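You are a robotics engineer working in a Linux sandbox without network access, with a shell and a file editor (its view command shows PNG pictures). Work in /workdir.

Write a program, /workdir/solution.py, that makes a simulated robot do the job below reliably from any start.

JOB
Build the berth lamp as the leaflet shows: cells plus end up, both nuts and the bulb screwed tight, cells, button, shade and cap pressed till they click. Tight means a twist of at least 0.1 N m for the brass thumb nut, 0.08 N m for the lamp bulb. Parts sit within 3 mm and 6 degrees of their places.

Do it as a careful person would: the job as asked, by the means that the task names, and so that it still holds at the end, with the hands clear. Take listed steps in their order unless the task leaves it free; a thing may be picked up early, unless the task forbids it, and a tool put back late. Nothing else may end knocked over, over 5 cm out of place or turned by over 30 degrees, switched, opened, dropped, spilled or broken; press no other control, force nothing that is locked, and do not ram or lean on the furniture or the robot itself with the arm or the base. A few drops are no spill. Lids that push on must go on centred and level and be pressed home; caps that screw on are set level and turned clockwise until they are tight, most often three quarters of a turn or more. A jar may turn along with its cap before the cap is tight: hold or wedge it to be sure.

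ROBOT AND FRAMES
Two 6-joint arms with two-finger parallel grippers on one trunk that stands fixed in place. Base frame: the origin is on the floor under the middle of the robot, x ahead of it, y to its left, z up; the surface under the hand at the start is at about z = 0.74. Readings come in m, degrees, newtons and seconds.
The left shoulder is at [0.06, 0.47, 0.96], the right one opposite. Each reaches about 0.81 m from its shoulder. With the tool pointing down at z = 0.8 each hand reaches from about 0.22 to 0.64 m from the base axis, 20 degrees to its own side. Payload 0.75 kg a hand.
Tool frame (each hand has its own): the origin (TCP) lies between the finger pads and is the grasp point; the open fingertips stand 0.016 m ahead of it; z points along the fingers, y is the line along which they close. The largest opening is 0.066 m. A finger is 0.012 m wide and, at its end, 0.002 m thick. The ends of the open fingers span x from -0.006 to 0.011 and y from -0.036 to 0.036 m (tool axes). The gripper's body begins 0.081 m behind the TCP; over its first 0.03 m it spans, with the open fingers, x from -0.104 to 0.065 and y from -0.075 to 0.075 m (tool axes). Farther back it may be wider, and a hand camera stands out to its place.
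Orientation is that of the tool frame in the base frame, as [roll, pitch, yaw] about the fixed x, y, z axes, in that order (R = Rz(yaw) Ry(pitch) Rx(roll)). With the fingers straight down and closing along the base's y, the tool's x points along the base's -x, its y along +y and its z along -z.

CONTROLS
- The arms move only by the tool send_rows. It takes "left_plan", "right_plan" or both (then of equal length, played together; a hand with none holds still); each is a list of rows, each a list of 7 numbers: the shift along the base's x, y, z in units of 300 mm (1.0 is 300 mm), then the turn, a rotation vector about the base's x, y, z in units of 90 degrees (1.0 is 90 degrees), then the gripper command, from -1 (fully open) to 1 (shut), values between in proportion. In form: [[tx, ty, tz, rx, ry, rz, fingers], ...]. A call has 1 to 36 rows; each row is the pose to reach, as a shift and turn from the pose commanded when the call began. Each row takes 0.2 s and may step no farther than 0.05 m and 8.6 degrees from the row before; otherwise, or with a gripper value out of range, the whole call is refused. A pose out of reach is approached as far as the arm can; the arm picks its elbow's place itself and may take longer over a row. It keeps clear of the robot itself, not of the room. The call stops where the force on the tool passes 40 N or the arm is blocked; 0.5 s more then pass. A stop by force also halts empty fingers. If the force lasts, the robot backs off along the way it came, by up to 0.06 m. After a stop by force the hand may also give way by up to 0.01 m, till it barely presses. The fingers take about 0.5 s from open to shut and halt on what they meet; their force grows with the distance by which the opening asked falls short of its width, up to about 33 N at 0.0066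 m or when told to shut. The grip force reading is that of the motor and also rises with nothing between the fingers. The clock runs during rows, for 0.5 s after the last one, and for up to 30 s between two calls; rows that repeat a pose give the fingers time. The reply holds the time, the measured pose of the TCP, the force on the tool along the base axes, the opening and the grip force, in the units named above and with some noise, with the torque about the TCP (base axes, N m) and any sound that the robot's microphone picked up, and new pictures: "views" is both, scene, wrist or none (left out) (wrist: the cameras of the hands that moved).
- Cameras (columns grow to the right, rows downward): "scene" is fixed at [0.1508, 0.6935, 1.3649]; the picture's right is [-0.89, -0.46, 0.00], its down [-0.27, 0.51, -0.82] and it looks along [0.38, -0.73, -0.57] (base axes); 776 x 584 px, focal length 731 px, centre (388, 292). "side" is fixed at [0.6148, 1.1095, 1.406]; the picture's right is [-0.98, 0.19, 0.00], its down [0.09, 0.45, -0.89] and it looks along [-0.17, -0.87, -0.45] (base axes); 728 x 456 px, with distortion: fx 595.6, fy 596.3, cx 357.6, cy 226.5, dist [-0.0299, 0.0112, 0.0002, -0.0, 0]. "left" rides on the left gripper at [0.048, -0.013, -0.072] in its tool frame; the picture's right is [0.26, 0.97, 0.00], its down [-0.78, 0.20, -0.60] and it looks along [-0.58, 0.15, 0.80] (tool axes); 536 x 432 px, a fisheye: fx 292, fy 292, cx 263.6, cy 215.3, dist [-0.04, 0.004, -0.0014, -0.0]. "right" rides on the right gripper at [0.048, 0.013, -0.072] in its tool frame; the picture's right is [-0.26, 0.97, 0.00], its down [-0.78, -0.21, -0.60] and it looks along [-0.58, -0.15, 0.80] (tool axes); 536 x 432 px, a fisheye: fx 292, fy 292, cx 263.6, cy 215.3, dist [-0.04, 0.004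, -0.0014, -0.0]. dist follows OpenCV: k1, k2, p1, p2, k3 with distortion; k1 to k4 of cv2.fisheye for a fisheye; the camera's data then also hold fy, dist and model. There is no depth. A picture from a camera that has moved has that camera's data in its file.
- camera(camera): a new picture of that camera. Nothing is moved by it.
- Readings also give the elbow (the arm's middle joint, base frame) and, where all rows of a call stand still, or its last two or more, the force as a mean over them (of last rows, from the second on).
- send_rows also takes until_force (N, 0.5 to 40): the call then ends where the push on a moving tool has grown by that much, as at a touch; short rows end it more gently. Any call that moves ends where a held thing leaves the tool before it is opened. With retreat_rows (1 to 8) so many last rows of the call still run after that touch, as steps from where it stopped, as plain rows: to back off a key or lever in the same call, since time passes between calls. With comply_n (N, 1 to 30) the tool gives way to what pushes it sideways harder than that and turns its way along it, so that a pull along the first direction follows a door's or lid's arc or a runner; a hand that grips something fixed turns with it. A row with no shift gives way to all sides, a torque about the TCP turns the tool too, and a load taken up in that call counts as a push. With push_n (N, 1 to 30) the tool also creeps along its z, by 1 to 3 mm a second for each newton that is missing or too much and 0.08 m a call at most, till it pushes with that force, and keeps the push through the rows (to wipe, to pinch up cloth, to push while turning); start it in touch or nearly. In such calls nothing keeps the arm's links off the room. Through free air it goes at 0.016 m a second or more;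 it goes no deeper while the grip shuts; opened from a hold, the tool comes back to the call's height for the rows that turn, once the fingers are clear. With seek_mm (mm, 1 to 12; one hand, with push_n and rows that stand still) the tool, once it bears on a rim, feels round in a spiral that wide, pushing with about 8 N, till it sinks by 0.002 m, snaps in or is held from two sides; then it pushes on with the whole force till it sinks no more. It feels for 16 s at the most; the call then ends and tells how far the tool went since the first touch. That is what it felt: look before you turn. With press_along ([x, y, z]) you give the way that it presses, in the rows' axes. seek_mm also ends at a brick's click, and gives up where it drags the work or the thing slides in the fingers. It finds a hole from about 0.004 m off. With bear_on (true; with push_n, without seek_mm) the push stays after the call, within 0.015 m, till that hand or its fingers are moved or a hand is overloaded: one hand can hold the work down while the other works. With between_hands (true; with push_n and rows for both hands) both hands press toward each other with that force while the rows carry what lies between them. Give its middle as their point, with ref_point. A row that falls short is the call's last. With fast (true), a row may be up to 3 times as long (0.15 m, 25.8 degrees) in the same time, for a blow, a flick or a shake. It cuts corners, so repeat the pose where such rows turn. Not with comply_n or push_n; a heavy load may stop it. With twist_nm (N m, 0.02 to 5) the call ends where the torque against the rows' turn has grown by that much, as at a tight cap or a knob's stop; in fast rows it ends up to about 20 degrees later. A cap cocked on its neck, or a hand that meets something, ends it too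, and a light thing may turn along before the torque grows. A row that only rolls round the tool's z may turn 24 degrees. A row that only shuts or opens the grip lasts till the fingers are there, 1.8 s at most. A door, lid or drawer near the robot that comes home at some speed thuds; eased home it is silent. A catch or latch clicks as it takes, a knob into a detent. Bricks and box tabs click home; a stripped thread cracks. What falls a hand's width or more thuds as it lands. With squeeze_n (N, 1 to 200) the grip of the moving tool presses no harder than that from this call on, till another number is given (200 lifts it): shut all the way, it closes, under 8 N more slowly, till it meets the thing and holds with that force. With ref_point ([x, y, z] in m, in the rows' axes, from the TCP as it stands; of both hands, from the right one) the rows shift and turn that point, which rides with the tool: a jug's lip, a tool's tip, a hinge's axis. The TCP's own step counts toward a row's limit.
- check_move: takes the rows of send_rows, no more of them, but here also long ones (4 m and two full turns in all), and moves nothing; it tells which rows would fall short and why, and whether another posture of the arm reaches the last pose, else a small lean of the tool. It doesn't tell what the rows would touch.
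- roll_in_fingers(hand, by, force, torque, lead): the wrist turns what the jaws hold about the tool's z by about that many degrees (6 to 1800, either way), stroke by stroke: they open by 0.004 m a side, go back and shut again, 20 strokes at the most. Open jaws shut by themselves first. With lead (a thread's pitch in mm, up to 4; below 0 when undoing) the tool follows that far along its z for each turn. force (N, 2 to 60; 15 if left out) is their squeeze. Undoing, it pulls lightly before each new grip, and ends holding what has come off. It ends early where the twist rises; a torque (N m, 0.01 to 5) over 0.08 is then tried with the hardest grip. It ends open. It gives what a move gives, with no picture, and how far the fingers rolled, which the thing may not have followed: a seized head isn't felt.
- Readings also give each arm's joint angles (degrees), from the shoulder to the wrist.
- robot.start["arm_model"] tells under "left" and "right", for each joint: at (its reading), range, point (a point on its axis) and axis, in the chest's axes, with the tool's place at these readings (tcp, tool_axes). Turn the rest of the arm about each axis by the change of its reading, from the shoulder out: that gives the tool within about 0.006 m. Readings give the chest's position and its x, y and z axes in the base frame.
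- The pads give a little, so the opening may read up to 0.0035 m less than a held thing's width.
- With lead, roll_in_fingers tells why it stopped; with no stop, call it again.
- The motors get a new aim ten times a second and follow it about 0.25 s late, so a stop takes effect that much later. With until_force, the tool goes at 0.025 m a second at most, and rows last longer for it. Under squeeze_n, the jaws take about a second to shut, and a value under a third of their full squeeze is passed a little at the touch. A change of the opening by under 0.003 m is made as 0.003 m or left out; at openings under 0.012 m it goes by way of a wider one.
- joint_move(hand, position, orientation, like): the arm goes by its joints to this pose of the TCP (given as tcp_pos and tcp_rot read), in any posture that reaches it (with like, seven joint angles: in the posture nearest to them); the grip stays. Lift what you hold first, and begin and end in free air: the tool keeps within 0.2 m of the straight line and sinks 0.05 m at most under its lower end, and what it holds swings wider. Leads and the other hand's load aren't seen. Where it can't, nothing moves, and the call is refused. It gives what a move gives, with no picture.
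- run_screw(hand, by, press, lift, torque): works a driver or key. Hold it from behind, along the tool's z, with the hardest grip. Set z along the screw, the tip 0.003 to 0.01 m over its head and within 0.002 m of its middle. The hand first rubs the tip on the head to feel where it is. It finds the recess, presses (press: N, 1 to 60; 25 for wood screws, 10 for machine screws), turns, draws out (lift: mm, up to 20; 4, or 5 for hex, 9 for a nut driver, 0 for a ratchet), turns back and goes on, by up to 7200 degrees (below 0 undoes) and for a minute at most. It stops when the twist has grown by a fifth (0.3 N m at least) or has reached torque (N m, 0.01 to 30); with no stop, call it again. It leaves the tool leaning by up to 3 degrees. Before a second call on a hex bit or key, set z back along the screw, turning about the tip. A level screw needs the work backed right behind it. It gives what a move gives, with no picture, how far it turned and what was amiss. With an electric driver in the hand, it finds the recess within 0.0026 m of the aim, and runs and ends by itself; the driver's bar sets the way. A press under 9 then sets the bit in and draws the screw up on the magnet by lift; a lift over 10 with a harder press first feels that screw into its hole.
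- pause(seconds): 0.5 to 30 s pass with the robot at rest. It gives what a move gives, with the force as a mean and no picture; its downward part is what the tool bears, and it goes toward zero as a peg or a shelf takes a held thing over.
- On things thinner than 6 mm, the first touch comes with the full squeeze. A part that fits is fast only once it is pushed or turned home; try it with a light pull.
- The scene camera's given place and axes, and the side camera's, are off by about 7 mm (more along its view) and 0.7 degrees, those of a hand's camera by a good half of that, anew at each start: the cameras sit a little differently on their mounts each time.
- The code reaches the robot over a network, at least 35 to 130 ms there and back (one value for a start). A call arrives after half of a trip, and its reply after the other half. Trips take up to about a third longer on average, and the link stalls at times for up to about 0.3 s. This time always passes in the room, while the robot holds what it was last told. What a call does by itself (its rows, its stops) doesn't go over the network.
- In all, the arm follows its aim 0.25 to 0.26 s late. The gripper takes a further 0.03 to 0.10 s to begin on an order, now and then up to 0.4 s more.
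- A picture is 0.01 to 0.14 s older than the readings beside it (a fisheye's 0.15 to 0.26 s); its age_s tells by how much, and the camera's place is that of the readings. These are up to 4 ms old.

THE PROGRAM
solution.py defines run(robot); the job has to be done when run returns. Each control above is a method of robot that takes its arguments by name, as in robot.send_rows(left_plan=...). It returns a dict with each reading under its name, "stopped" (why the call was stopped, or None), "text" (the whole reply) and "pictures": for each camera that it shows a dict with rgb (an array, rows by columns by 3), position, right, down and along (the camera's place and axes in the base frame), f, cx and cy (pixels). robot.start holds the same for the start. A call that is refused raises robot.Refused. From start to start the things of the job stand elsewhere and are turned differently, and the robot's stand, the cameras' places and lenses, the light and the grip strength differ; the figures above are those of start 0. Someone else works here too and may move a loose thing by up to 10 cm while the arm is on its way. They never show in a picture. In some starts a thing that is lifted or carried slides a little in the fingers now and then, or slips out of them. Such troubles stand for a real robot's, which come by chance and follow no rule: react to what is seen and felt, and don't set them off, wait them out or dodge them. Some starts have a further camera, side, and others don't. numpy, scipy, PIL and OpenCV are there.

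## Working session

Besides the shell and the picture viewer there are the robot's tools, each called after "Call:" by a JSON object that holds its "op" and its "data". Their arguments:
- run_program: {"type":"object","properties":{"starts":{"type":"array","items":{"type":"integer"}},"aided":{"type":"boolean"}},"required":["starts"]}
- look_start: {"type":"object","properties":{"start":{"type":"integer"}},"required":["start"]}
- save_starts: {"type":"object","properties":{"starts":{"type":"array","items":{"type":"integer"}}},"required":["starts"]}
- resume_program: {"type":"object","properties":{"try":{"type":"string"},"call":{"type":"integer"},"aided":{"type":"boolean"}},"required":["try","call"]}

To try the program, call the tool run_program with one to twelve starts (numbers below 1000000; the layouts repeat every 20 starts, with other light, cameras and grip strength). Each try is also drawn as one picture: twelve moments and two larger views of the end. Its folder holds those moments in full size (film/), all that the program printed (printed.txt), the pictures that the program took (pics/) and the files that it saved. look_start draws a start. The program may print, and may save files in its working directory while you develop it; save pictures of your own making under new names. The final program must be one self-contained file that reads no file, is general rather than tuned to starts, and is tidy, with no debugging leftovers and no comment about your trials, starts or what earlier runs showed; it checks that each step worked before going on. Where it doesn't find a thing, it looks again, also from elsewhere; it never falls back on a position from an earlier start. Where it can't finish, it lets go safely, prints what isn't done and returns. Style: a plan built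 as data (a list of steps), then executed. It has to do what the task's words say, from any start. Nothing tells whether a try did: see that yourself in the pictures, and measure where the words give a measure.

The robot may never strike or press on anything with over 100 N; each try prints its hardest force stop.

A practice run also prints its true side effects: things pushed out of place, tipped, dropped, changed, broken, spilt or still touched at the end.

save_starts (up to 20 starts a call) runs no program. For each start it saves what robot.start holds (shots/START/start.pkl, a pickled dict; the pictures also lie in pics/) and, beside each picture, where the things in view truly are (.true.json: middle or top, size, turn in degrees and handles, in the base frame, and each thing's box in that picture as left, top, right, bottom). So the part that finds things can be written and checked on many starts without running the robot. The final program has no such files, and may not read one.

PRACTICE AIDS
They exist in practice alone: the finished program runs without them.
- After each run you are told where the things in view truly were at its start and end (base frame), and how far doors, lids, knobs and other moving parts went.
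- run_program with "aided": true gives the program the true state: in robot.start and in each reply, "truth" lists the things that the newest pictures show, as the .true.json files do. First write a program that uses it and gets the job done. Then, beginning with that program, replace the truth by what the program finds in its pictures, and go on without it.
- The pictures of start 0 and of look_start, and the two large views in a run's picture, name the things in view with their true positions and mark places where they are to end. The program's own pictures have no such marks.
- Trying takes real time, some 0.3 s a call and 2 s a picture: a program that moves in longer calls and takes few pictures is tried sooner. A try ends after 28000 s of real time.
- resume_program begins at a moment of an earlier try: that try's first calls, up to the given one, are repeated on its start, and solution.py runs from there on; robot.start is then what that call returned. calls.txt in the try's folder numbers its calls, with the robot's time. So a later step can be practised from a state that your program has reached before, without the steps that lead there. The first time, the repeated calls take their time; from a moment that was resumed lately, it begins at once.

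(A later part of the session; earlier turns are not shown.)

```bash
cd /workdir; cat src/e_bench.py
```

```text
# ---------------------------------------------------------------- what is where

LENIENCE = 0.45
SIGHT = 0.43


def sliding(shift, angle):
    """The covariance of a thing that can only slide and turn on a level top."""
    return spread([shift, shift, 0.05], [0.03, 0.03, angle])


class Part(Body):
    def __init__(self, kind, at):
        super().__init__(kind.solids, at)
        self.kind, self.seen_from, self.merit = kind, np.inf, 0.0

    def move_to(self, T):
        """Takes a new pose; of those that look the same, the nearest."""
        spins = 360 if self.kind.is_round else 2 if self.kind is PLATE else 1
        self.pose = max(T @ pose(rotation=about(2, np.arange(spins) * 2 * np.pi / spins)),
                        key=lambda twin: np.sum(twin[:3, :3] * self.pose[:3, :3]))

    def fall(self):
        """It has left the fingers: unless it has a place on the lamp, it lies somewhere below."""
        if not self.carrier:
            self.pose = shifted(self.pose, (BOARD_Z - apply(self.pose, self.kind.skin)[:, 2].min()) * EZ)
        self.seen_from = np.inf

    @property
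    def middle(self):
        return apply(self.pose, self.kind.middle)

    @property
    def heart(self):
        return apply(self.pose, self.kind.heart)

    def reversed(self):
        """A twin that is turned end for end, with its bulk in the same place."""
        twin = Part(self.kind, self.pose @ pose(2 * self.kind.heart, about(0, np.pi)))
        twin.seen_from, twin.merit = self.seen_from, self.merit
        return twin

    @property
    def tilt(self):
        return angle_between(self.pose[:3, 2], EZ)


class Evidence:
    """How much better each pixel of a view suits each material than what the known bodies would show there."""

    PITCH = 4

    def __init__(self, view, bodies):
        self.view, self.bodies = view, bodies
        columns, rows = -(-view.size // self.PITCH)
        pixels = np.mgrid[:rows, :columns][::-1].reshape(2, -1).T * self.PITCH + (self.PITCH - 1) / 2
        expected = np.where(view.shows(pixels), view.cast(bodies, pixels)[1], ANY)
        self.usual = np.zeros(view.codes.shape, np.float32)
        for colour in np.unique(expected):
            near = cv2.dilate(self.spread_out(expected == colour), np.ones((5, 5)))
            np.maximum(self.usual, near * ODDS[colour][view.codes], out=self.usual)
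        self.unknown = self.spread_out(expected == ANY)

    def spread_out(self, flags):
        """A picture of full size from a flag for each sampled pixel."""
        width, height = self.view.size
        flags = np.uint8(flags).reshape(-(-height // self.PITCH), -1)
        return flags.repeat(self.PITCH, 0).repeat(self.PITCH, 1)[:height, :width]

    def weigh(self, pixels, colours):
        x, y = (np.clip(np.rint(pixels[..., k]), 0, self.view.size[k] - 1).astype(int) for k in (0, 1))
        odds = (ODDS[colours, self.view.codes[y, x]] + 0.25) / (self.usual[y, x] + 0.12)
        return np.where(self.unknown[y, x], 0, np.log(odds))

    def blobs(self, kind):
        """The middles of unexplained patches that have the kind's colour and about its size, the likeliest first."""
        odd = np.uint8(ODDS[kind.colour][self.view.codes] > np.maximum(self.usual + 0.2, 0.4))
        odd = cv2.morphologyEx(cv2.morphologyEx(odd, cv2.MORPH_CLOSE, np.ones((3, 3))), cv2.MORPH_OPEN, np.ones((2, 2)))
        _, _, stats, middles = cv2.connectedComponentsWithStats(odd)
        places = self.view.on_level(middles[1:], TABLE_Z + kind.middle[2] / 2 + 6 * MM)
        radius = self.view.focal[0] * kind.reach / np.linalg.norm(places - self.view.eye, axis=1)
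        size = stats[1:, cv2.CC_STAT_AREA] / radius ** 2
        order = np.argsort(np.abs(np.log(size / 1.5)))
        return [middles[1 + k] for k in order if 0.12 < size[k] < 9 and stats[1 + k, cv2.CC_STAT_AREA] > 12]

    def patch(self, part):
        """Evenly spread pixels that the part would cover, its materials there, their pitch and the share in view."""
        radius = 1.2 * self.view.focal[0] * part.kind.reach / norm(part.middle - self.view.eye)
        pixels = self.view.project(part.middle) + np.mgrid[-16:17, -16:17].reshape(2, -1).T * radius / 16
        depth, colours = cast([part], self.view.eye, self.view.rays(pixels))[:2]
        covered = np.isfinite(depth)
        seen = covered & self.view.shows(pixels)
        seen[seen] = depth[seen] < self.view.cast(self.bodies, pixels[seen])[0] + 2 * MM
        return pixels[seen], colours[seen], radius / 16, seen.sum() / max(covered.sum(), 1)

    def support(self, part):
        """The evidence for the part: its sum, its mean (0 if its own colour is lacking), and the share in view."""
        pixels, colours, pitch, share = self.patch(part)
        total, own = self.weigh(pixels, colours).sum(), pixels[colours == part.kind.colour]
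        lacking = self.view.suits(own, part.kind.colour).sum() < 0.3 * len(own)
        return total * pitch ** 2, 0 if lacking else total / max(len(pixels), 1), share

    def slide(self, part):
        """Shifts the part along the table to where the evidence for it is greatest, and gives that evidence."""
        pixels, colours, pitch, _ = self.patch(part)
        shifts = np.mgrid[-7:8, -7:8].reshape(2, -1).T * pitch
        totals = self.weigh(pixels + shifts[:, None], colours).sum(1) - 0.01 * np.linalg.norm(shifts, axis=1)
        place = self.view.on_level(self.view.project(part.middle) + shifts[totals.argmax()], part.middle[2])
        part.pose = shifted(part.pose, place - part.middle)
        return totals.max() * pitch ** 2


class Bench:
    """The arms, and all that is known of the things on the table."""

    def __init__(self, robot):
        self.robot = robot
        self.arms = [Arm(robot, side) for side in ('left', 'right')]
        self.table, self.platform = Body(TABLE, pose([0.55, 0, BOARD_Z])), Body(PLATFORM, pose())
        self.board, self.clutter, self.parts, self.foot_doubt = None, [], [], sliding(3, 3)

    def other(self, arm):
        return self.arms[arm is self.arms[0]]

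    def all_of(self, kind):
        return [part for part in self.parts if part.kind is kind]

    @property
    def foot(self):
        return next(iter(self.all_of(FOOT)), None)

    def lamp(self):
        return [part for part in self.parts if part.moves_with(self.foot)]

    def ground(self):
        return [self.table, self.platform] + ([self.board] if self.board else [])

    def hand(self, arm):
        return Body(PALM + fingers(arm.gap), arm.tool)

    def others(self, arm, *apart):
        """What an arm's camera may see, apart from these bodies and what the arm holds."""
        bodies = [*self.ground(), *self.parts, self.hand(self.other(arm))]
        return [body for body in bodies if body not in apart and body is not arm.held]

    def floor(self, points):
        """The height of the table or the board under points."""
        on_board = (np.abs(apply(inverse(self.board.pose), points)[..., :2]) < BOARD_SIZE / 2).all(-1)
        return np.where(on_board, BOARD_Z, TABLE_Z)

    def near_edge(self, part):
        return np.ptp(self.floor(apply(part.pose, part.kind.skin * 1.2))) > 0

    def settled(self, part):
        """The part sunk as low as tipping it a little lets it, as when it leans on the board's edge."""
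        angles = np.arange(-24, 25, 3) * DEG
        tips = (about(0, angles)[:, None] @ about(1, angles)).reshape(-1, 3, 3) @ part.pose[:3, :3]
        points = (part.kind.skin - part.kind.middle) @ np.swapaxes(tips, 1, 2)
        heights = (self.floor(part.middle + points) - points[..., 2]).max(1)
        middle = np.r_[part.middle[:2], heights.min()]
        return Part(part.kind, pose(middle, tips[heights.argmin()]) @ pose(-part.kind.middle))

    def picture(self, arm):
        view = View(self.robot.camera(camera=arm.side)['pictures'][arm.side], arm.grey)
        from_camera = inverse(arm.calibration.mount())
        view.pose, view.doubt = arm.calibration.expect(arm.q)
        view.arm, view.riders = arm, [Body(fingers(arm.gap), from_camera)]
        if arm.held:
            view.riders.append(Body(arm.held.solids, from_camera @ arm.in_hand))
        view.rebalance(self.others(arm))
        arm.grey = view.grey
        return view

    def find_mount(self, arm):
        """Finds where the hand's camera truly sits, by the fingers at two openings in its pictures."""
        mount, covariance = arm.calibration.mount(), spread(4, 0.35)
        for gap in (0.02, FULL_GAP):
            arm.open(gap)
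            view = self.picture(arm)
            view.pose, view.riders = mount, []
            fit = Fit([view], [Body(fingers(arm.gap), pose())], {view: covariance}).roughly(2000).finely()
            mount, covariance = view.pose, fit.covariance(view) + spread(0.3, 0.02)
        arm.calibration = Calibration(arm.chain, mount, covariance)

    def fit_scene(self, view, board_doubt, foot_doubt):
        """Fits the poses of the view, the board and the lamp, and gives the shares of their edges that it shows."""
        free = {view: view.doubt, self.board: board_doubt, **({self.foot: foot_doubt} if self.foot else {})}
        bodies = [self.board, *self.lamp()]
        fit = Fit([view], bodies, free, self.others(view.arm, *bodies))
        if max(np.trace(doubt[:3, :3]) for doubt in free.values()) > (3 * MM) ** 2:
            fit.roughly()
        fit.finely(lenience=LENIENCE)
        return fit, [(fit.hits[some].sum() + 10) / (fit.edges[some].sum() + 10) for some in (slice(1), slice(1, None))]

    def register(self, view):
        """Corrects the view's pose, its arm and the lamp by the picture, searching wider where things seem pushed."""
        arm, doubts = view.arm, [sliding(0.01, 0.001), self.foot_doubt + sliding(0.2, 0.2)]
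        fit, shares = self.fit_scene(view, *doubts)
        for k, doubt, enough, gain in ((1, sliding(3, 4), 0.62, 10), (1, sliding(10, 12), 0.45, 10),
                                       (0, sliding(4, 1.5), 0.4, 40)):
            if shares[k] < enough:
                poses, widened = [mover.pose for mover in fit.movers], [*doubts[:k], doubt, *doubts[k + 1:]]
                fit.undo()
                wider, better = self.fit_scene(view, *widened)
                if better[k] > shares[k] + 0.1 and wider.hits.sum() > fit.hits.sum() + gain:
                    fit, shares, doubts = wider, better, widened
                else:
                    fit.move_to(poses)
        view.shows_lamp = shares[1] > 0.45
        if fit.hits.sum() < 25 or fit.share < 0.2:
            fit.undo()
            return fit
        arm.calibration.learn(view.pose, fit.covariance(view))
        if self.foot:
            self.foot_doubt = fit.covariance(self.foot)
        if arm.held:
            arm.held.pose = arm.tool @ arm.in_hand
        return fit

    def touched(self, shift=0.7):
        """The lamp may have slid by about this much (mm)."""
        self.foot_doubt = self.foot_doubt + sliding(shift, shift)

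    def look(self, arm):
        view = self.picture(arm)
        self.register(view)
        return view

    def appraise(self, part, evidence, *apart, lenience=0.0):
        """Fits a resting part to a view, and gives how well it explains that: 0 if it is not to be believed.

        A part that leans is less sure of its height and its tilt.
        """
        view, kind = evidence.view, part.kind
        rise, lean = (3, 6) if abs(np.sin(2 * part.tilt)) > 0.07 else (0.05, 0.03) if kind is FOOT else (0.5, 1)
        shift = max(2, kind.reach / MM / 10)
        fit = Fit([view], [part], {part: spread([shift, shift, rise], [lean, lean, 6])},
                  self.others(view.arm, part, *apart), spacing=3.0)
        edges = (fit.roughly(300) if shift > 4 else fit).finely((5, 3, 2, 2), lenience).share
        total, mean, share = evidence.support(part)
        part.seen_from, part.merit = norm(part.middle - view.eye), mean * edges
        return total * edges * (edges > kind.least_edges and mean > kind.least_colour and share > 0.5)

    def confirm(self, part, view):
        """Fits a resting part anew, if the view shows it about where it was."""
        evidence = Evidence(view, self.others(view.arm, part))
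        for lenience in (0, LENIENCE):
            twin = Part(part.kind, part.pose)
            if self.appraise(twin, evidence, part, lenience=lenience):
                part.move_to(twin.pose)
                return True
        return False

    def fit_load(self, view, in_hand, shift, angle):
        """Fits the held part, which may have slid (mm) and swung (degrees) from a pose in the fingers."""
        tool, riders, view.riders = view.arm.tool, view.riders, view.riders[:1]
        part = Part(view.arm.held.kind, tool @ in_hand)
        doubt = hinged(spread([shift, 0.4, shift], [1, angle, 1], tool[:3, :3]), part.place - apply(tool, TIP))
        fit = Fit([view], [part], {part: doubt}, self.others(view.arm), spacing=3.0)
        (fit.roughly() if shift > 2 else fit).finely((5, 3, 2, 2), LENIENCE)
        view.riders = riders
        return fit, inverse(tool) @ part.pose

    def guesses(self, kind, view, pixel, headings):
        """The ways in which a part of this kind may rest with its bulk behind a pixel."""
        for attitude, floor in itertools.product(kind.attitudes(headings), (TABLE_Z, BOARD_Z)):
            part = Part(kind, kind.resting(attitude, 0, 0, floor))
            part.pose = shifted(part.pose, view.on_level(pixel, part.heart[2]) - part.heart)
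            in_rack = (np.abs(apply(inverse(self.board.pose), part.middle)[:2] / MM - RACK_HOLES[1]) < (13, 50)).all()
            if floor in self.floor(part.middle + kind.reach / 3 * np.array([EX, EY, -EX, -EY])) and not in_rack:
                yield part

    def racked(self, view, pixel):
        """The ways in which a cell may stand in the rack behind a pixel."""
        for hole, k in itertools.product(RACK_HOLES, range(9)):
            at = pose(np.array([*hole, 10]) * MM, turn(heading(k * np.pi / 4) * (k > 0) * 14 * DEG))
            cell = Part(CELL, self.board.pose @ at @ pose(-7 * MM * EZ))
            if norm(view.on_level(pixel, cell.middle[2]) - cell.middle) < 0.025:
                yield cell

    def candidates(self, kind, evidence, pixel):
        """The parts of this kind around a pixel that the colours speak for."""
        view, start = evidence.view, pixel
        for headings in (6, 18):
            parts = sorted(self.guesses(kind, view, start, headings), key=lambda part: -evidence.slide(part))
            start = view.project(parts[0].heart) if parts else start
        parts = [part for rank, part in enumerate(parts) if rank < 6 or kind.tumbles and np.sin(part.tilt) < 0.1]
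        for part in [part for part in parts[:3] if self.near_edge(part)]:
            for _ in range(2):
                part = self.settled(part)
                evidence.slide(part)
            parts.append(part)
        racked = self.racked(view, pixel) if kind is CELL else []
        return parts + sorted(racked, key=lambda part: -evidence.support(part)[0])[:3]

    def identify(self, kind, evidence, pixel, *known):
        """The part of this kind that best explains the surroundings of a pixel, if any does."""
        parts = self.candidates(kind, evidence, pixel) + [Part(kind, part.pose) for part in known]
        scores = {part: self.appraise(part, evidence, *known) for part in parts}
        best = max(scores, key=scores.get, default=None)
        if not best or not scores[best]:
            return None
        if kind is BUTTON:
            return best.reversed() if self.is_reversed(best, evidence.view, *known) else best
        if kind.tumbles and np.sin(best.tilt) > 0.7:
            twin = best.reversed()
            return twin if self.appraise(twin, evidence, *known) > scores[best] else best
        if kind is PLATE and best.pose[0, 0] < 0:
            best.pose = best.pose @ pose(rotation=about(2, np.pi))
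        return best

    def is_reversed(self, button, view, known=None):
        """Whether a fitted button points the wrong way, by the dark hole in its underside or else by what was known."""
        facing = unit(view.eye - button.middle) @ button.pose[:3, 2]
        ring = about(2, np.arange(16) * np.pi / 8) @ EX * MM
        points = np.multiply.outer([1, 2, 5, 6.5], ring) + (facing > 0) * BUTTON.height * EZ
        x, y = np.moveaxis(view.project(apply(button.pose, points)).astype(np.float32), -1, 0)
        middle, around = cv2.remap(view.image, x, y, cv2.INTER_LINEAR).mean(2).reshape(2, -1)
        lightness = middle.mean() / np.percentile(around, 20)
        if known and (abs(facing) < 0.35 or 0.6 < lightness < 0.85):
            return button.pose[:3, 2] @ known.pose[:3, 2] < 0
        return (facing > 0) == (lightness < 0.7)

    def loose(self):
        return [part for part in self.parts if not part.carrier and all(part is not arm.held for arm in self.arms)]

    def missing(self):
        return [kind for k, kind in enumerate(STOCK) if STOCK[:k].count(kind) >= len(self.all_of(kind))]

    def check_known(self, view):
        """Identifies anew the loose parts that a view shows changed, or from nearer by; forgets those that are gone."""
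        for part in self.loose():
            distance = norm(part.middle - view.eye)
            if part.kind is FOOT or distance > SIGHT or not view.shows(view.project(part.middle)):
                continue
            evidence = Evidence(view, self.others(view.arm, part))
            _, mean, share = evidence.support(part)
            if share > 0.7 and (mean < part.kind.least_colour + 0.3 or distance < 0.7 * part.seen_from):
                found = self.identify(part.kind, evidence, view.project(part.heart), part)
                if found:
                    part.move_to(found.pose)
                    part.seen_from = distance
                elif mean < 0.6 * part.kind.least_colour and share > 0.85:
                    self.parts.remove(part)

    def find_missing(self, view):
        evidence = None
        for kind in self.missing():
            evidence = evidence or Evidence(view, self.others(view.arm))
            holes = view.project(apply(self.board.pose, np.c_[RACK_HOLES, [28] * 3] * MM))
            pixels = evidence.blobs(kind)[:5] + list(holes[view.shows(holes) & (kind is CELL)])
            found = [self.identify(kind, evidence, pixel) for pixel in pixels]
            found = [part for part in found if part and part.middle[0] > 0.2 and part.seen_from < SIGHT]
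            if found:
                self.parts.append(max(found, key=lambda part: part.merit))
                evidence = None

    def find_board(self, view):
        """Finds the board as the oblong that holds the most grey and has the most of the table's green around it."""
        pitch = 5 * MM
        places = np.moveaxis(np.mgrid[0.2:1:pitch, -0.7:0.7:pitch, BOARD_Z:1], 0, -1)[:, :, 0]
        pixels = view.project(places)
        view.rebalance([self.table])
        greyness = view.shows(pixels) * (view.suits(pixels, GREY) - view.suits(pixels, MAT))
        inside, around = (cv2.boxFilter(greyness, -1, np.int32(size[::-1] / pitch), normalize=False)
                          for size in (BOARD_SIZE, BOARD_SIZE + 0.04))
        board = Part(BOARD, pose(places.reshape(-1, 3)[(2 * inside - around).argmax()]))
        self.table.pose = board.pose
        view.rebalance([self.table, board])
        fit = Fit([view], [board], {view: spread(7, 0.7), board: sliding(12, 2)}, [self.table]).roughly(2000).finely()
        self.table.pose = board.pose
        if fit.share > 0.2:
            self.board = board
            self.clutter = [Body(CLOTHS, board.pose), *(Body(LEAFLET_STAND, T) for T in self.leaflet_poses(view))]

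    def leaflet_poses(self, view):
        """Where the leaflet stands behind the board; if the view does not tell, wherever it may stand."""
        leaflet = Body(LEAFLET, self.board.pose @ pose([0.165, 0, TABLE_Z - BOARD_Z]))
        fit = Fit([view], [leaflet], {leaflet: spread([12, 55, 0.5], [0.1, 0.1, 3])}, self.ground())
        if fit.roughly(2000).roughly().finely().share > 0.25:
            return [leaflet.pose]
        return [shifted(fit.first[0], y * EY) for y in (-0.1, 0.1)]
```

```bash
cd /workdir; cat src/z_dev.py; cat tools/lib.py
```

```text
# ---------------------------------------------------------------- dev harness
import pickle, time, os, traceback
np.set_printoptions(precision=2, suppress=True, linewidth=200)
U = np.repeat([MM, DEG], 3)


class Recorder:
    def __init__(s, robot):
        s.robot, s.start, s.Refused, s.n, s.log, s.t = robot, robot.start, robot.Refused, 0, [], robot.start['time_s']
        s.truth = robot.start.get('truth')

    def __getattr__(s, name):
        def call(**a):
            s.n += 1
            r = getattr(s.robot, name)(**a)
            s.t = r.get('time_s', s.t); s.truth = r.get('truth') or s.truth
            s.log.append({**{k: v for k, v in r.items() if k not in ('pictures', 'truth')}, 'call': name, 'args': a, 'n': s.n})
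            return r
        return call

    def __reduce__(s):
        return (int, (0,))


DETAIL = open('detail.txt', 'w')
def note(*a):
    print('[%d %.0fs]' % (REC.n, REC.t), *a, file=DETAIL, flush=True)
def say(*a):
    note(*a); print('[%d %.0fs]' % (REC.n, REC.t), *a)
def extras(r):
    return {k: v for k, v in r.items() if not k.startswith(('left_', 'right_', 'chest', 'left joints', 'right joints', 'truth', 'text', 'pictures', 'time_s', 'arm_model', 'stopped in')) and v is not None}
def show(arm, tag):
    note(tag, arm.side, 'tcp', arm.tool[:3, 3] / MM, 'F', np.array(arm.reply[arm.side + '_contact_force']), 'gap %.1f' % (arm.gap / MM), extras(arm.reply))

FITS = []
_finely = Fit.finely
def finely(s, *a, **k):
    _finely(s, *a, **k)
    v = s.views[-1]
    FITS.append(dict(n=REC.n, pose=v.pose, grey=v.grey, share=s.share, hits=s.hits, edges=s.edges,
                     bodies=[(b.solids, b.pose) for b in s.bodies], others=[(b.solids, b.pose) for b in s.others],
                     riders=[(b.solids, b.pose) for b in v.riders]))
    return s
Fit.finely = finely


def plain(x):
    if isinstance(x, Solid):
        return {'class': type(x).__name__, **{k: plain(v) for k, v in vars(x).items()}}
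    if isinstance(x, dict):
        return {k: plain(v) for k, v in x.items()}
    if isinstance(x, (list, tuple)):
        return type(x)(plain(v) for v in x)
    return x


import io
class Saver(pickle.Pickler):
    def persistent_id(s, o):
        if isinstance(o, Recorder): return 'REC'
        if isinstance(o, type) and globals().get(o.__name__) is o: return o.__name__
        return SHARED.get(id(o))
class Loader(pickle.Unpickler):
    def persistent_load(s, name): return REC if name == 'REC' else globals()[name]
SHARED = {id(v): k for k, v in list(globals().items()) if k.isupper() and (isinstance(v, list) and v and isinstance(v[0], Solid) or type(v).__name__ == 'Kind')}
def dump(o, name):
    with open(name, 'wb') as f: Saver(f).dump(o)
def checkpoint(bench, tag):
    dump(bench, 'state_%d.pkl' % REC.n); note('CHECKPOINT', tag)
def resume(path):
    bench = Loader(open(path, 'rb')).load(); REC.n = int(path.split('_')[-1][:-4])
    if not hasattr(bench, 'placed'):
        bench.placed = {s.name: p for s, p in zip(PLAN, [p for p in bench.parts if p.carrier])}; bench.upset = False
        bench.busy = next((a for a in bench.arms if not a.parked), bench.arms[0])
        for a in bench.arms: a.clicked = False
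    bench.__dict__.setdefault('vain', []); bench.__dict__.setdefault('clutter', [Body(CLOTHS, bench.board.pose)])
    for a in bench.arms:
        if not hasattr(a, 'commanded'): a.lose_aim(); a.friction = Friction(); a.regain_aim()
    return bench
def true_things():
    T = {}
    for t in REC.truth or []: T[t['name'], tuple(t.get('centre', ()))] = t
    return [t for t in T.values() if 'yaw' in t]

MOVES = []
_learn = Friction.learn
def learn(s, aim, q, directions):
    MOVES.append((REC.n, id(s), aim, q, directions, s.state.copy(), aim - s.aim(q, directions))); _learn(s, aim, q, directions)
Friction.learn = learn

LOOKS = {}
_picture = Bench.picture
def picture(s, arm):
    f = io.BytesIO(); Saver(f).dump(s); LOOKS[REC.n + 1] = (f.getvalue(), arm.side, true_things())
    v = _picture(s, arm); v.n = REC.n; return v
Bench.picture = picture

_register = Bench.register
def register(s, view, *a):
    before = view.arm.tool; f = _register(s, view, *a)
    note('   look', view.arm.side, 'share %.2f' % f.share, 'board %d/%d lamp %d/%d' % (f.hits[0], f.edges[0], f.hits[1:].sum(), f.edges[1:].sum()), 'corr', difference(view.arm.tool, before) / U, *(['foot', s.foot.place / MM, '%.1f' % (azimuth(s.foot.pose[:3, 0]) / DEG)] if s.foot else []))
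    return f
Bench.register = register


_confirm = Bench.confirm
def confirm(s, part, view):
    before = part.pose; ok = _confirm(s, part, view); note('   confirm', ok, difference(part.pose, before) / U); return ok
Bench.confirm = confirm
_take_aim = Arm.take_aim
def take_aim(s, T, point, *a, **k):
    n = REC.n; ok = _take_aim(s, T, point, *a, **k)
    note('   aim', ok, 'tries', REC.n - n, difference(s.calibration.tool(s.lowered(point, apply(T, point)[2])) @ pose(point), T @ pose(point)) / U); return ok
Arm.take_aim = take_aim


def wrap_method(cls, name, after=None, before=None):
    f = getattr(cls, name)
    def g(s, *a, **k):
        b = before(s, *a, **k) if before else None
        r = f(s, *a, **k)
        if after: after(s, r, b, *a, **k)
        return r
    setattr(cls, name, g)
def wrap_steps(cls, name, each):
    f = getattr(cls, name)
    def g(s, *a, **k):
        for r in f(s, *a, **k):
            each(s, r, *a, **k); yield r
    setattr(cls, name, g)
short = lambda step: step.kind.name[-3:]
wrap_method(Handler, 'best_move', lambda s, r, b, part, *a: note('plan', part.kind.name, part.middle / MM, 'tilt %.0f' % (part.tilt / DEG), r[3].side, 'cost %.1f lean %.0f' % (r[0], lean_of(r[2]) / DEG)))
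wrap_method(Handler, 'stage', before=lambda s, part: note('stage', part.kind.name))
wrap_method(Handler, 'set_down', before=lambda s, arm: note('set down', arm.held.kind.name))
wrap_method(Handler, 'survey', lambda s, r, b, p: note('survey', p / MM, 'missing', [k.name for k in s.missing()]))
wrap_method(Handler, 'inspect', lambda s, r, b, p: note('inspect', p.kind.name, r, p.middle / MM, 'tilt %.0f' % (p.tilt / DEG), 'moved', (p.middle - b) / MM), lambda s, p: p.middle)
wrap_method(Handler, 'lamp_place', lambda s, r, b: note('lamp place', r / MM))
wrap_method(Handler, 'fetch_foot', lambda s, r, b: (say('foot', s.foot.place / MM, true_foot()), checkpoint(s, 'foot')))
wrap_method(Arm, 'land', lambda s, r, b, T, point, *a: note('   landed', (apply(s.tool, point) - apply(T, point)) / MM))
wrap_method(Arm, 'shut_on', lambda s, r, b, w, name, *a: show(s, 'shut on ' + name))
wrap_method(Bench, 'fit_load', lambda s, r, b, v, h, shift, angle: note('   load', shift, 'share %.2f' % r[0].share, r[0].hits, 'moved', difference(r[1], v.arm.in_hand) / U))
wrap_method(Builder, 'watch', lambda s, r, b, arm: note('   watched', apply(inverse(s.foot.pose), arm.held.place) / MM, 'tilt %.1f' % (arm.held.tilt / DEG), truth_of(arm.held.kind.name[-3:])[-3:]))
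wrap_steps(Arm, 'comb', lambda s, r, point, middle, *a: note('      comb', (apply(s.tool, point) - middle) / MM))
wrap_steps(Arm, 'twist', lambda s, r, angle, pace, *a: note('      tq%d %.2f gap %.1f' % (round(pace / DEG), r, s.gap / MM), s.tool[:3, 3] / MM, s.reply.get('heard') or ''))
wrap_method(Builder, 'sink', lambda s, r, b, arm, step, f: note('   sunk', step.name, apply(inverse(s.site(step)), arm.held.place) / MM))
wrap_method(Builder, 'take', lambda s, r, b, step: checkpoint(s, 'taken ' + step.name))
wrap_method(Arm, 'push', lambda s, r, b, force, point: show(s, 'push %.0f' % norm(force)))
wrap_method(Builder, 'measure', lambda s, r, b, arm, step, part, rise: note('   measured', step.name, r, '%.1f share %.2f' % (s.height(step, part) / MM, FITS[-1]['share']), truth_of(short(step))[-3:], true_foot()))
wrap_method(Builder, 'tighten', lambda s, r, b, arm, step, part: say('   twist %.2f' % r))
wrap_method(Builder, 'mount', lambda s, r, b, step: (say(step.name, '%.1f' % (s.height(step, s.placed[step.name]) / MM), *truth_of(short(step))[-1:]), checkpoint(s, 'done ' + step.name)))
_init = Failed.__init__
def failed(s, text): note('FAILED', text); print('[%d]' % REC.n, end=' '); _init(s, text)
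Failed.__init__ = failed

_run = run
def run(robot):
    global REC
    REC = Recorder(robot); t0 = time.process_time()
    try:
        (globals().get('experiment') or _run)(REC)
    except Exception:
        print(traceback.format_exc()[-900:]); note(traceback.format_exc())
    finally:
        pickle.dump(REC.log, open('log.pkl', 'wb')); dump(FITS, 'fits.pkl'); dump(MOVES, 'moves.pkl'); dump(LOOKS, 'looks.pkl'); note('cpu', time.process_time() - t0)


def truth_of(name):
    T = true_things(); f = [t for t in T if t['name'] == 'lamp foot']
    if not f: return []
    R = about(2, (f[0]['yaw'] + 90) * DEG); o = np.array(f[0]['centre']) * 1000 + R @ [15, 0, -37]
    return [(*((np.array(t['centre']) * 1000 - o) @ R).round().astype(int).tolist(), t['tilt'], int(t['yaw'])) for t in T if t['name'].endswith(name) and norm((np.array(t['centre']) * 1000 - o)[:2]) < 90]


def true_foot():
    return [(*(np.array(t['centre'][:2]) * 1000).round().astype(int).tolist(), int(t['yaw']) + 90, t['tilt']) for t in true_things() if t['name'] == 'lamp foot']
import sys, os, pickle, json, glob
sys.path.insert(0,'/workdir/tools')
import numpy as np, cv2
from mont import mont
from dev import dots, bgr, start, truth
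_F=['a_geom','b_models','palette','c_view','d_arm','e_bench']+[os.path.basename(f)[:-3] for f in sorted(glob.glob('/workdir/src/[f-y]_*.py'))]
exec(''.join(open('/workdir/src/%s.py'%f).read() for f in _F))
np.set_printoptions(precision=2,suppress=True,linewidth=200)
U=np.repeat([MM,DEG],3)
class _L(pickle.Unpickler):
    def persistent_load(s, name): return None if name == 'REC' else globals()[name]
def load(path): return _L(open(path,'rb')).load()
def picture(f):
    p=json.load(open(f[:-4]+'.json')); p['rgb']=cv2.imread(f)[:,:,::-1]; return p
def pics_of(run):
    """call number -> picture file, for camera calls"""
    L=pickle.load(open(run+'/log.pkl','rb'))
    files=sorted((f for f in glob.glob(run+'/pics/*.png') if not os.path.basename(f).startswith('000')),key=lambda f:int(os.path.basename(f).split('_')[0]))
    cams=[e for e in L if e['call']=='camera']
    return {e['n']:f for e,f in zip(cams,files)}
def overlay(view,bodies,others=(),z=1.5,gain=1.25):
    im=cv2.resize(np.clip(view.rgb[:,:,::-1]*gain,0,255).astype(np.uint8),None,fx=z,fy=z,interpolation=cv2.INTER_CUBIC)
    o=Outline(view,bodies,others,5.0)
    if len(o.owner):
        px=view.project(o.points()); off,tr=o.search(px,2,LENIENCE); good=(tr>.25)&(abs(off)<1)
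        dots(im,px[good],(0,255,0),z,0.9); dots(im,px[~good],(0,0,255),z,0.9)
    return im
class Replay:
    def __init__(s,run):
        s.L={e['n']:e for e in pickle.load(open(run+'/log.pkl','rb'))}; s.P=pics_of(run); s.n=0
        s.start=start(int(run.split('start')[-1])%20) if os.path.exists('/workdir/shots/%s/start.pkl'%run.split('start')[-1]) else None
    def camera(s,camera): return {'pictures':{camera:picture(s.P[s.n])}}

def turn_onto(a, b):
    """The least turn that takes direction a to direction b."""
    a, b = unit(a), unit(b)
    axis = np.cross(a, b)
    if norm(axis) < 1e-9 and a @ b < 0:
        axis = 1e-9 * unit(np.cross(a, EX if abs(a[0]) < 0.9 else EY))
    return turn(axis / max(norm(axis), 1e-15) * np.arctan2(norm(axis), a @ b))


def wrap(angle):
    return (angle + np.pi) % (2 * np.pi) - np.pi
```

```bash
cd /workdir; ls runs/030_start60 | head -30; cat runs/030_start60/printed.txt | cut -c1-200 | head -60; wc runs/030_start60/detail.txt
```

```text
calls.txt
detail.txt
film
film.png
fits.pkl
log.pkl
looks.pkl
moves.pkl
pics
printed.txt
solution.py
state_1008.pkl
state_101.pkl
state_1255.pkl
state_131.pkl
state_1498.pkl
state_1561.pkl
state_1844.pkl
state_2052.pkl
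state_2107.pkl
state_2311.pkl
state_2414.pkl
state_2513.pkl
state_2527.pkl
state_2553.pkl
state_2566.pkl
state_2795.pkl
state_2841.pkl
state_2855.pkl
state_2877.pkl
[32] While bringing the foot within reach: the cell is no longer where it was.
[44] While bringing the foot within reach: the cell is no longer where it was.
[101 277s] foot [342.58  20.39 740.01] []
[108] While fitting the far cell: the cell is no longer where it was.
[116] While fitting the far cell: the cell is no longer where it was.
[316 672s] far cell 8.0
[362 752s] middle cell 8.0
[389] While fitting the near cell: the cell is no longer where it was.
[456 927s] near cell 8.0
[725] While fitting the contact plate: the contact plate did not go in.
[987] While fitting the contact plate: the contact plate did not go in.
[1234] While fitting the contact plate: the contact plate did not go in.
[1498 2806s] contact plate 58.8
[1504] While fitting the left nut: the thumb nut is no longer where it was.
[1815] While fitting the left nut: the left nut did not go in.
[1829] While fitting the left nut: the thumb nut is no longer where it was.
[2023 3723s]    twist 0.06
[2049 3758s]    twist 0.30
[2052 3762s] left nut 61.6
[2308 4187s]    twist 0.23
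[2311 4192s] right nut 61.6
[2333] While fitting the bulb: the hand met something above the lamp bulb.
[2347] While fitting the bulb: the hand met something above the lamp bulb.
[2360] While fitting the bulb: the hand met something above the lamp bulb.
[2377] While fitting the bulb: the hand met something above the lamp bulb.
[2510 4533s]    twist 0.27
[2513 4538s] bulb 4.8
[2553 4613s] button 17.5
[2755] While fitting the shade: the shade did not go in.
[2777] While fitting the shade: the lamp shade slipped out of the fingers.
[2841 5040s] shade 18.0
[2877 5103s] cap 116.0
The lamp is built.
  2716  30240 184254 runs/030_start60/detail.txt
```

```bash
cd /workdir; sed -n 1,140p runs/030_start60/detail.txt | cut -c1-200
```

```text
[15 23s]    look left share 0.67 board 322/482 lamp 0/0 corr [21.1   8.06  4.55 -2.28  6.31  3.02]
[15 23s] survey [478.93 171.47 752.  ] missing ['lamp foot', 'shade cap', 'lamp shade', 'lamp bulb', 'cell', 'button']
[18 41s]    look right share 0.68 board 261/385 lamp 0/0 corr [12.43 12.99  0.28 -0.57 -1.36  0.89]
[18 41s] survey [ 478.93 -188.53  752.  ] missing ['cell']
[21 56s]    look left share 0.46 board 156/320 lamp 152/353 corr [ 4.43 -9.02 -2.27 -1.2  -1.7   1.3 ] foot [549.55  -4.27 751.99] 0.4
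[21 56s] survey [388.93  41.47 752.  ] missing []
[24 68s]    look right share 0.67 board 151/241 lamp 245/350 corr [-2.67 -0.3  -1.06  0.08 -0.09  0.2 ] foot [550.91  -4.82 752.  ] 0.6
[24 68s] survey [388.93 -58.53 752.  ] missing []
[26 71s]    look right share 0.73 board 96/221 lamp 483/572 corr [-2.42  0.63  1.03 -0.09  0.39  0.27] foot [551.87  -6.26 751.99] 0.9
[26 71s] inspect lamp foot True [551.87  -6.25 788.39] tilt 0 moved [ 0.96 -1.43 -0.02]
[26 71s] lamp place [333.  19. 740.]
[29 83s]    look left share 0.32 board 173/385 lamp 16/206 corr [-2.23 -2.41  2.57 -0.52 -0.13 -0.22] foot [551.83  -6.21 751.98] 0.9
[29 83s] inspect cell True [397.75  76.25 746.51] tilt 90 moved [12.21  8.03 -0.12]
[29 83s] stage cell
[29 83s] plan cell [397.75  76.25 746.51] tilt 90 left cost 7.0 lean 40
[32 103s]    look left share 0.63 board 49/65 lamp 44/82 corr [-5.67 -0.   -2.16  0.36  0.85 -0.63] foot [564.26  -9.84 751.98] 6.1
[32 103s]    confirm False [0. 0. 0. 0. 0. 0.]
[32 103s] FAILED the cell is no longer where it was
[37 119s]    look right share 0.79 board 121/194 lamp 470/555 corr [ 0.46  0.14 -0.04  0.01 -0.08 -0.13] foot [553.1   -5.85 751.98] 1.2
[37 119s] inspect lamp foot True [553.1   -5.86 788.38] tilt 0 moved [-11.16   3.98   0.  ]
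[37 119s] lamp place [333.  21. 740.]
[41 133s]    look left share 0.35 board 195/490 lamp 121/416 corr [-0.89 -0.66  1.82 -0.12 -0.21 -0.12] foot [553.18   1.05 751.98] 4.9
[41 133s] inspect cell True [394.89  73.4  746.71] tilt 90 moved [-2.85 -2.84  0.2 ]
[41 133s] stage cell
[41 133s] plan cell [394.89  73.4  746.71] tilt 90 left cost 7.2 lean 40
[44 150s]    look left share 0.72 board 59/70 lamp 53/85 corr [-1.59  0.7  -1.42  0.21  0.17 -0.22] foot [560.24  -1.52 751.98] 9.1
[44 150s]    confirm False [0. 0. 0. 0. 0. 0.]
[44 150s] FAILED the cell is no longer where it was
[49 166s]    look right share 0.78 board 124/205 lamp 477/561 corr [ 0.43  0.15 -0.04  0.03 -0.06 -0.05] foot [553.85  -6.08 751.98] 1.2
[49 166s] inspect lamp foot True [553.85  -6.09 788.38] tilt 0 moved [-6.39 -4.57 -0.  ]
[49 166s] lamp place [333.  21. 740.]
[53 179s]    look left share 0.45 board 230/482 lamp 164/397 corr [-0.64 -0.79  1.36 -0.1  -0.15 -0.13] foot [555.62   4.19 751.98] 2.9
[53 179s] inspect cell True [394.47  72.1  746.63] tilt 90 moved [-0.42 -1.3  -0.08]
[53 179s] stage cell
[53 179s] plan cell [394.47  72.1  746.63] tilt 90 left cost 6.7 lean 36
[56 194s]    look left share 0.79 board 105/111 lamp 15/40 corr [-0.02  0.8  -0.91 -0.08 -0.04 -0.8 ] foot [559.92   2.1  751.98] 9.6
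[56 194s]    confirm True [-0.5   0.62  0.04  0.03 -0.03 -0.7 ]
[59 199s]    aim True tries 1 [-0.23  0.67  0.    0.37 -0.03  0.31]
[60 201s]    landed [ 1.68 -0.55  4.66]
[61 202s] shut on cell left tcp [409.71  85.63 760.19] F [-3.6  2.9  1. ] gap 12.6 {}
[63 204s]    look left share 0.80 board 92/94 lamp 13/38 corr [ 0.02  0.3  -0.27  0.01 -0.04 -0.05] foot [559.98   1.73 751.98] 9.5
[63 204s]    load 0.5 share 0.33 [43.] moved [-0.39  0.34 -0.27 -0.18  0.06  0.18]
[63 204s]    load 2 share 0.36 [47.] moved [ 0.72  0.24 -1.67 -0.12  1.97  0.06]
[63 204s]    load 5 share 0.90 [134.] moved [ 9.57  0.05 -2.87  0.03  2.18 -0.14]
[63 204s] set down cell
[66 215s]    look left share 0.44 board 22/50 lamp 0/0 corr [0. 0. 0. 0. 0. 0.] foot [559.98   1.73 751.98] 9.5
[66 215s]    load 0.5 share 0.95 [104.] moved [-0.08 -0.05  0.11 -0.   -0.19 -0.02]
[70 221s]    aim True tries 3 [-2.91  0.25  0.    0.24  0.97  0.34]
[71 222s]    landed [ 2.94 -4.5  12.79]
[78 243s]    look right share 0.79 board 73/145 lamp 444/506 corr [-1.01  0.7  -2.08  0.21  0.09  0.17] foot [556.08  -7.36 751.99] 0.6
[80 245s]    look right share 0.80 board 42/72 lamp 551/669 corr [-0.33 -0.18 -0.99  0.01 -0.07  0.04] foot [556.13  -7.47 752.02] 0.4
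[82 248s]    aim True tries 0 [-0.93  0.06 -0.   -0.27  0.23  0.06]
[83 250s]    landed [-1.51 -0.93 -0.49]
[84 251s] shut on lamp foot right tcp [546.3   -8.04 788.67] F [-3.4 -1.9 -0.6] gap 20.8 {}
[101 277s]    look right share 0.85 board 52/78 lamp 415/469 corr [ 1.09  0.27  0.16  0.03 -0.24 -0.1 ] foot [342.58  20.39 740.01] -0.1
[101 277s] foot [342.58  20.39 740.01] []
[101 277s] CHECKPOINT foot
[105 292s]    look left share 0.51 board 195/346 lamp 164/360 corr [-3.31  1.49 -4.14  0.31 -0.06 -0.04] foot [346.54  11.73 740.01] -3.6
[105 292s] inspect cell True [361.41 144.45 765.17] tilt 3 moved [-1.53 -1.04  0.07]
[105 292s] plan cell [361.41 144.45 765.17] tilt 3 left cost 0.0 lean 3
[108 298s]    look left share 0.53 board 85/129 lamp 136/289 corr [-0.11 -0.35  0.06  0.01 -0.04  0.02] foot [350.05  19.73 740.01] -0.7
[108 298s]    confirm False [0. 0. 0. 0. 0. 0.]
[108 298s] FAILED the cell is no longer where it was
[113 307s]    look left share 0.37 board 209/572 lamp 127/343 corr [-0.83 -0.97 -0.29 -0.45  0.11  0.23] foot [349.86  26.77 740.01] 4.8
[113 307s] inspect cell True [367.   153.57 765.15] tilt 0 moved [ 5.59  9.12 -0.03]
[113 307s] plan cell [367.   153.57 765.15] tilt 0 left cost 0.1 lean 0
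[116 313s]    look left share 0.50 board 174/397 lamp 153/258 corr [-1.31 -0.37 -0.93 -0.05  0.16 -0.04] foot [347.63  22.35 740.01] 4.9
[116 313s]    confirm False [0. 0. 0. 0. 0. 0.]
[116 313s] FAILED the cell is no longer where it was
[121 322s]    look left share 0.52 board 131/204 lamp 207/441 corr [-1.65  0.51 -1.17  0.18  0.13 -0.01] foot [347.44  19.59 740.02] 4.5
[121 322s] inspect cell True [360.69 148.88 765.1 ] tilt 2 moved [-6.3  -4.69 -0.04]
[121 322s] plan cell [360.69 148.88 765.1 ] tilt 2 left cost 0.1 lean 2
[124 332s]    look left share 0.52 board 51/99 lamp 0/0 corr [-0.7  -0.27 -0.38 -0.    0.09 -0.06] foot [347.44  19.59 740.02] 4.5
[124 332s]    confirm True [ 0.97  2.09  0.05 -0.09  1.99  0.19]
[127 337s]    aim True tries 1 [ 0.05 -0.06  0.   -0.1  -0.25 -0.03]
[128 338s]    landed [ 0.07  0.1  -0.16]
[129 339s] shut on cell left tcp [364.88 152.31 791.16] F [ 0.6 -1.1  0.1] gap 12.6 {}
[131 342s]    look left share 0.56 board 59/105 lamp 0/0 corr [-0.08  0.01  0.07 -0.   -0.   -0.  ] foot [347.44  19.59 740.02] 4.5
[131 342s]    load 0.5 share 0.71 [125.] moved [ 0.14  0.2  -0.18  0.45  0.4  -0.11]
[131 342s]    load 2 share 0.75 [132.] moved [ 0.78  0.13 -2.02  0.44 -0.07 -0.08]
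[131 342s] CHECKPOINT taken far cell
[134 351s]    look left share 0.43 board 80/208 lamp 123/267 corr [-1.72  0.36  0.29 -0.05  0.12  0.03] foot [348.21  19.33 740.01] 4.4
[134 351s]    load 0.5 share 0.74 [129.] moved [-0.01  0.15  0.   -0.41  0.08  0.02]
[134 351s]    load 2 share 0.77 [136.] moved [ 0.69  0.14 -1.62 -0.35 -0.17  0.01]
[134 351s]    watched [24.2   1.2  41.62] tilt 0.4 []
[136 353s]    look left share 0.44 board 76/195 lamp 118/241 corr [-0.48  0.14  0.06 -0.02 -0.01  0.03] foot [348.53  19.21 740.  ] 4.4
[136 353s]    load 0.5 share 0.69 [119.] moved [-0.17 -0.04  0.   -0.05 -0.13  0.02]
[136 353s]    load 2 share 0.75 [132.] moved [ 0.86  0.08 -1.94 -0.18 -0.27  0.01]
[136 353s]    watched [25.35 -1.13 31.7 ] tilt 0.5 []
[137 355s]    aim True tries 1 [ 0.01  0.23  0.   -0.03 -0.02  0.17]
[138 355s]    look left share 0.45 board 76/197 lamp 114/228 corr [-0.15  0.11  0.05 -0.01 -0.01  0.02] foot [348.6   19.08 739.99] 4.3
[138 355s]    load 0.5 share 0.68 [118.] moved [-0.03 -0.02 -0.02  0.09 -0.03 -0.01]
[138 355s]    load 2 share 0.87 [152.] moved [ 2.13  0.05 -2.09 -0.01  1.14 -0.01]
[138 355s]    watched [28.56  0.11 31.25] tilt 1.3 []
[140 358s]    aim True tries 2 [ 0.11 -0.11  0.    0.1  -0.84 -0.12]
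[144 363s]       comb [ 1.6  -1.29  4.64]
[145 366s]       comb [0.42 0.92 4.83]
[146 368s]       comb [ 0.58 -1.02  4.06]
[147 370s]       comb [-3.59  2.18  1.65]
[148 372s]       comb [-3.05  0.58 -0.05]
[149 374s]       comb [-2.94  0.52 -0.08]
[150 377s]       comb [ 0.17 -1.41 -0.48]
[151 379s]       comb [ 0.08 -1.   -0.57]
[152 381s]       comb [ 0.26 -0.85 -0.67]
[153 383s]       comb [ 0.38 -0.43 -0.58]
[154 385s]       comb [ 0.57 -0.35 -0.61]
[155 388s]       comb [ 1.09  0.24 -0.68]
[156 390s]       comb [ 1.14  0.24 -0.68]
[157 392s]       comb [ 1.03  2.15 -0.51]
[158 394s]       comb [ 1.18  1.83 -0.56]
[159 396s]       comb [ 1.23  1.76 -0.84]
[160 399s]       comb [ 2.12 -0.03 -1.11]
[161 401s]       comb [ 1.94  0.15 -1.3 ]
[162 403s]       comb [ 1.35 -0.19 -1.39]
[163 405s]       comb [-1.46 -0.46 -1.45]
[164 407s]    sunk far cell [-0.33 -1.88 24.73]
[165 407s]    look left share 0.46 board 73/162 lamp 112/239 corr [-0.2   0.05 -0.03 -0.   -0.   -0.  ] foot [349.1   18.84 739.99] 3.8
[165 407s]    load 0.5 share 0.60 [107.] moved [-0.49 -0.6  -0.32  0.75  0.05  0.02]
[165 407s]    load 2 share 0.68 [123.] moved [ 2.15 -0.2  -0.8   0.39  3.41 -0.04]
[165 407s]    watched [24.45 -0.91 25.02] tilt 0.4 []
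[167 409s]    look left share 0.46 board 74/171 lamp 115/239 corr [-0.06 -0.07 -0.02  0.    0.01  0.01] foot [349.07  18.96 739.99] 3.7
[167 409s]    load 0.5 share 0.54 [96.] moved [ 0.15  0.16 -0.01 -0.17  0.14 -0.  ]
[167 409s]    load 2 share 0.83 [152.] moved [ 2.94  0.15 -0.6   0.    3.67 -0.05]
[167 409s]    watched [27.88 -0.05 28.48] tilt 3.5 []
[168 411s]    aim True tries 1 [ 0.43  0.04  0.   -0.16 -0.77  0.17]
[169 411s]    look left share 0.42 board 70/176 lamp 112/260 corr [-0.03  0.06 -0.01 -0.   -0.    0.01] foot [349.07  18.9  739.99] 3.6
[169 411s]    load 0.5 share 0.79 [145.] moved [ 0.44 -0.27 -0.02  0.33  0.59 -0.02]
[169 411s]    load 2 share 0.79 [144.] moved [ 0.66 -0.27 -0.04  0.36  0.87 -0.03]
[169 411s]    watched [27.38 -0.17 28.4 ] tilt 1.3 []
[171 414s]    aim True tries 2 [-0.    0.32  0.    0.26 -0.92  0.04]
[174 418s]       comb [0.92 0.15 0.14]
[175 420s]       comb [-0.62  0.95 -0.33]
[176 422s]       comb [-0.5   0.56 -1.19]
[177 425s]       comb [-0.52  0.49 -1.26]
[178 427s]       comb [-0.46  0.02 -1.84]
[179 429s]       comb [-0.4   0.18 -2.26]
[180 431s]       comb [-0.36  0.09 -2.25]
[181 433s]       comb [-0.43 -0.11 -2.89]
[182 435s]    sunk far cell [ 0.13 -1.02 23.26]
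[183 435s]    look left share 0.39 board 58/156 lamp 104/259 corr [-0.04  0.1  -0.05 -0.    0.   -0.01] foot [348.77  18.18 740.  ] 3.2
```

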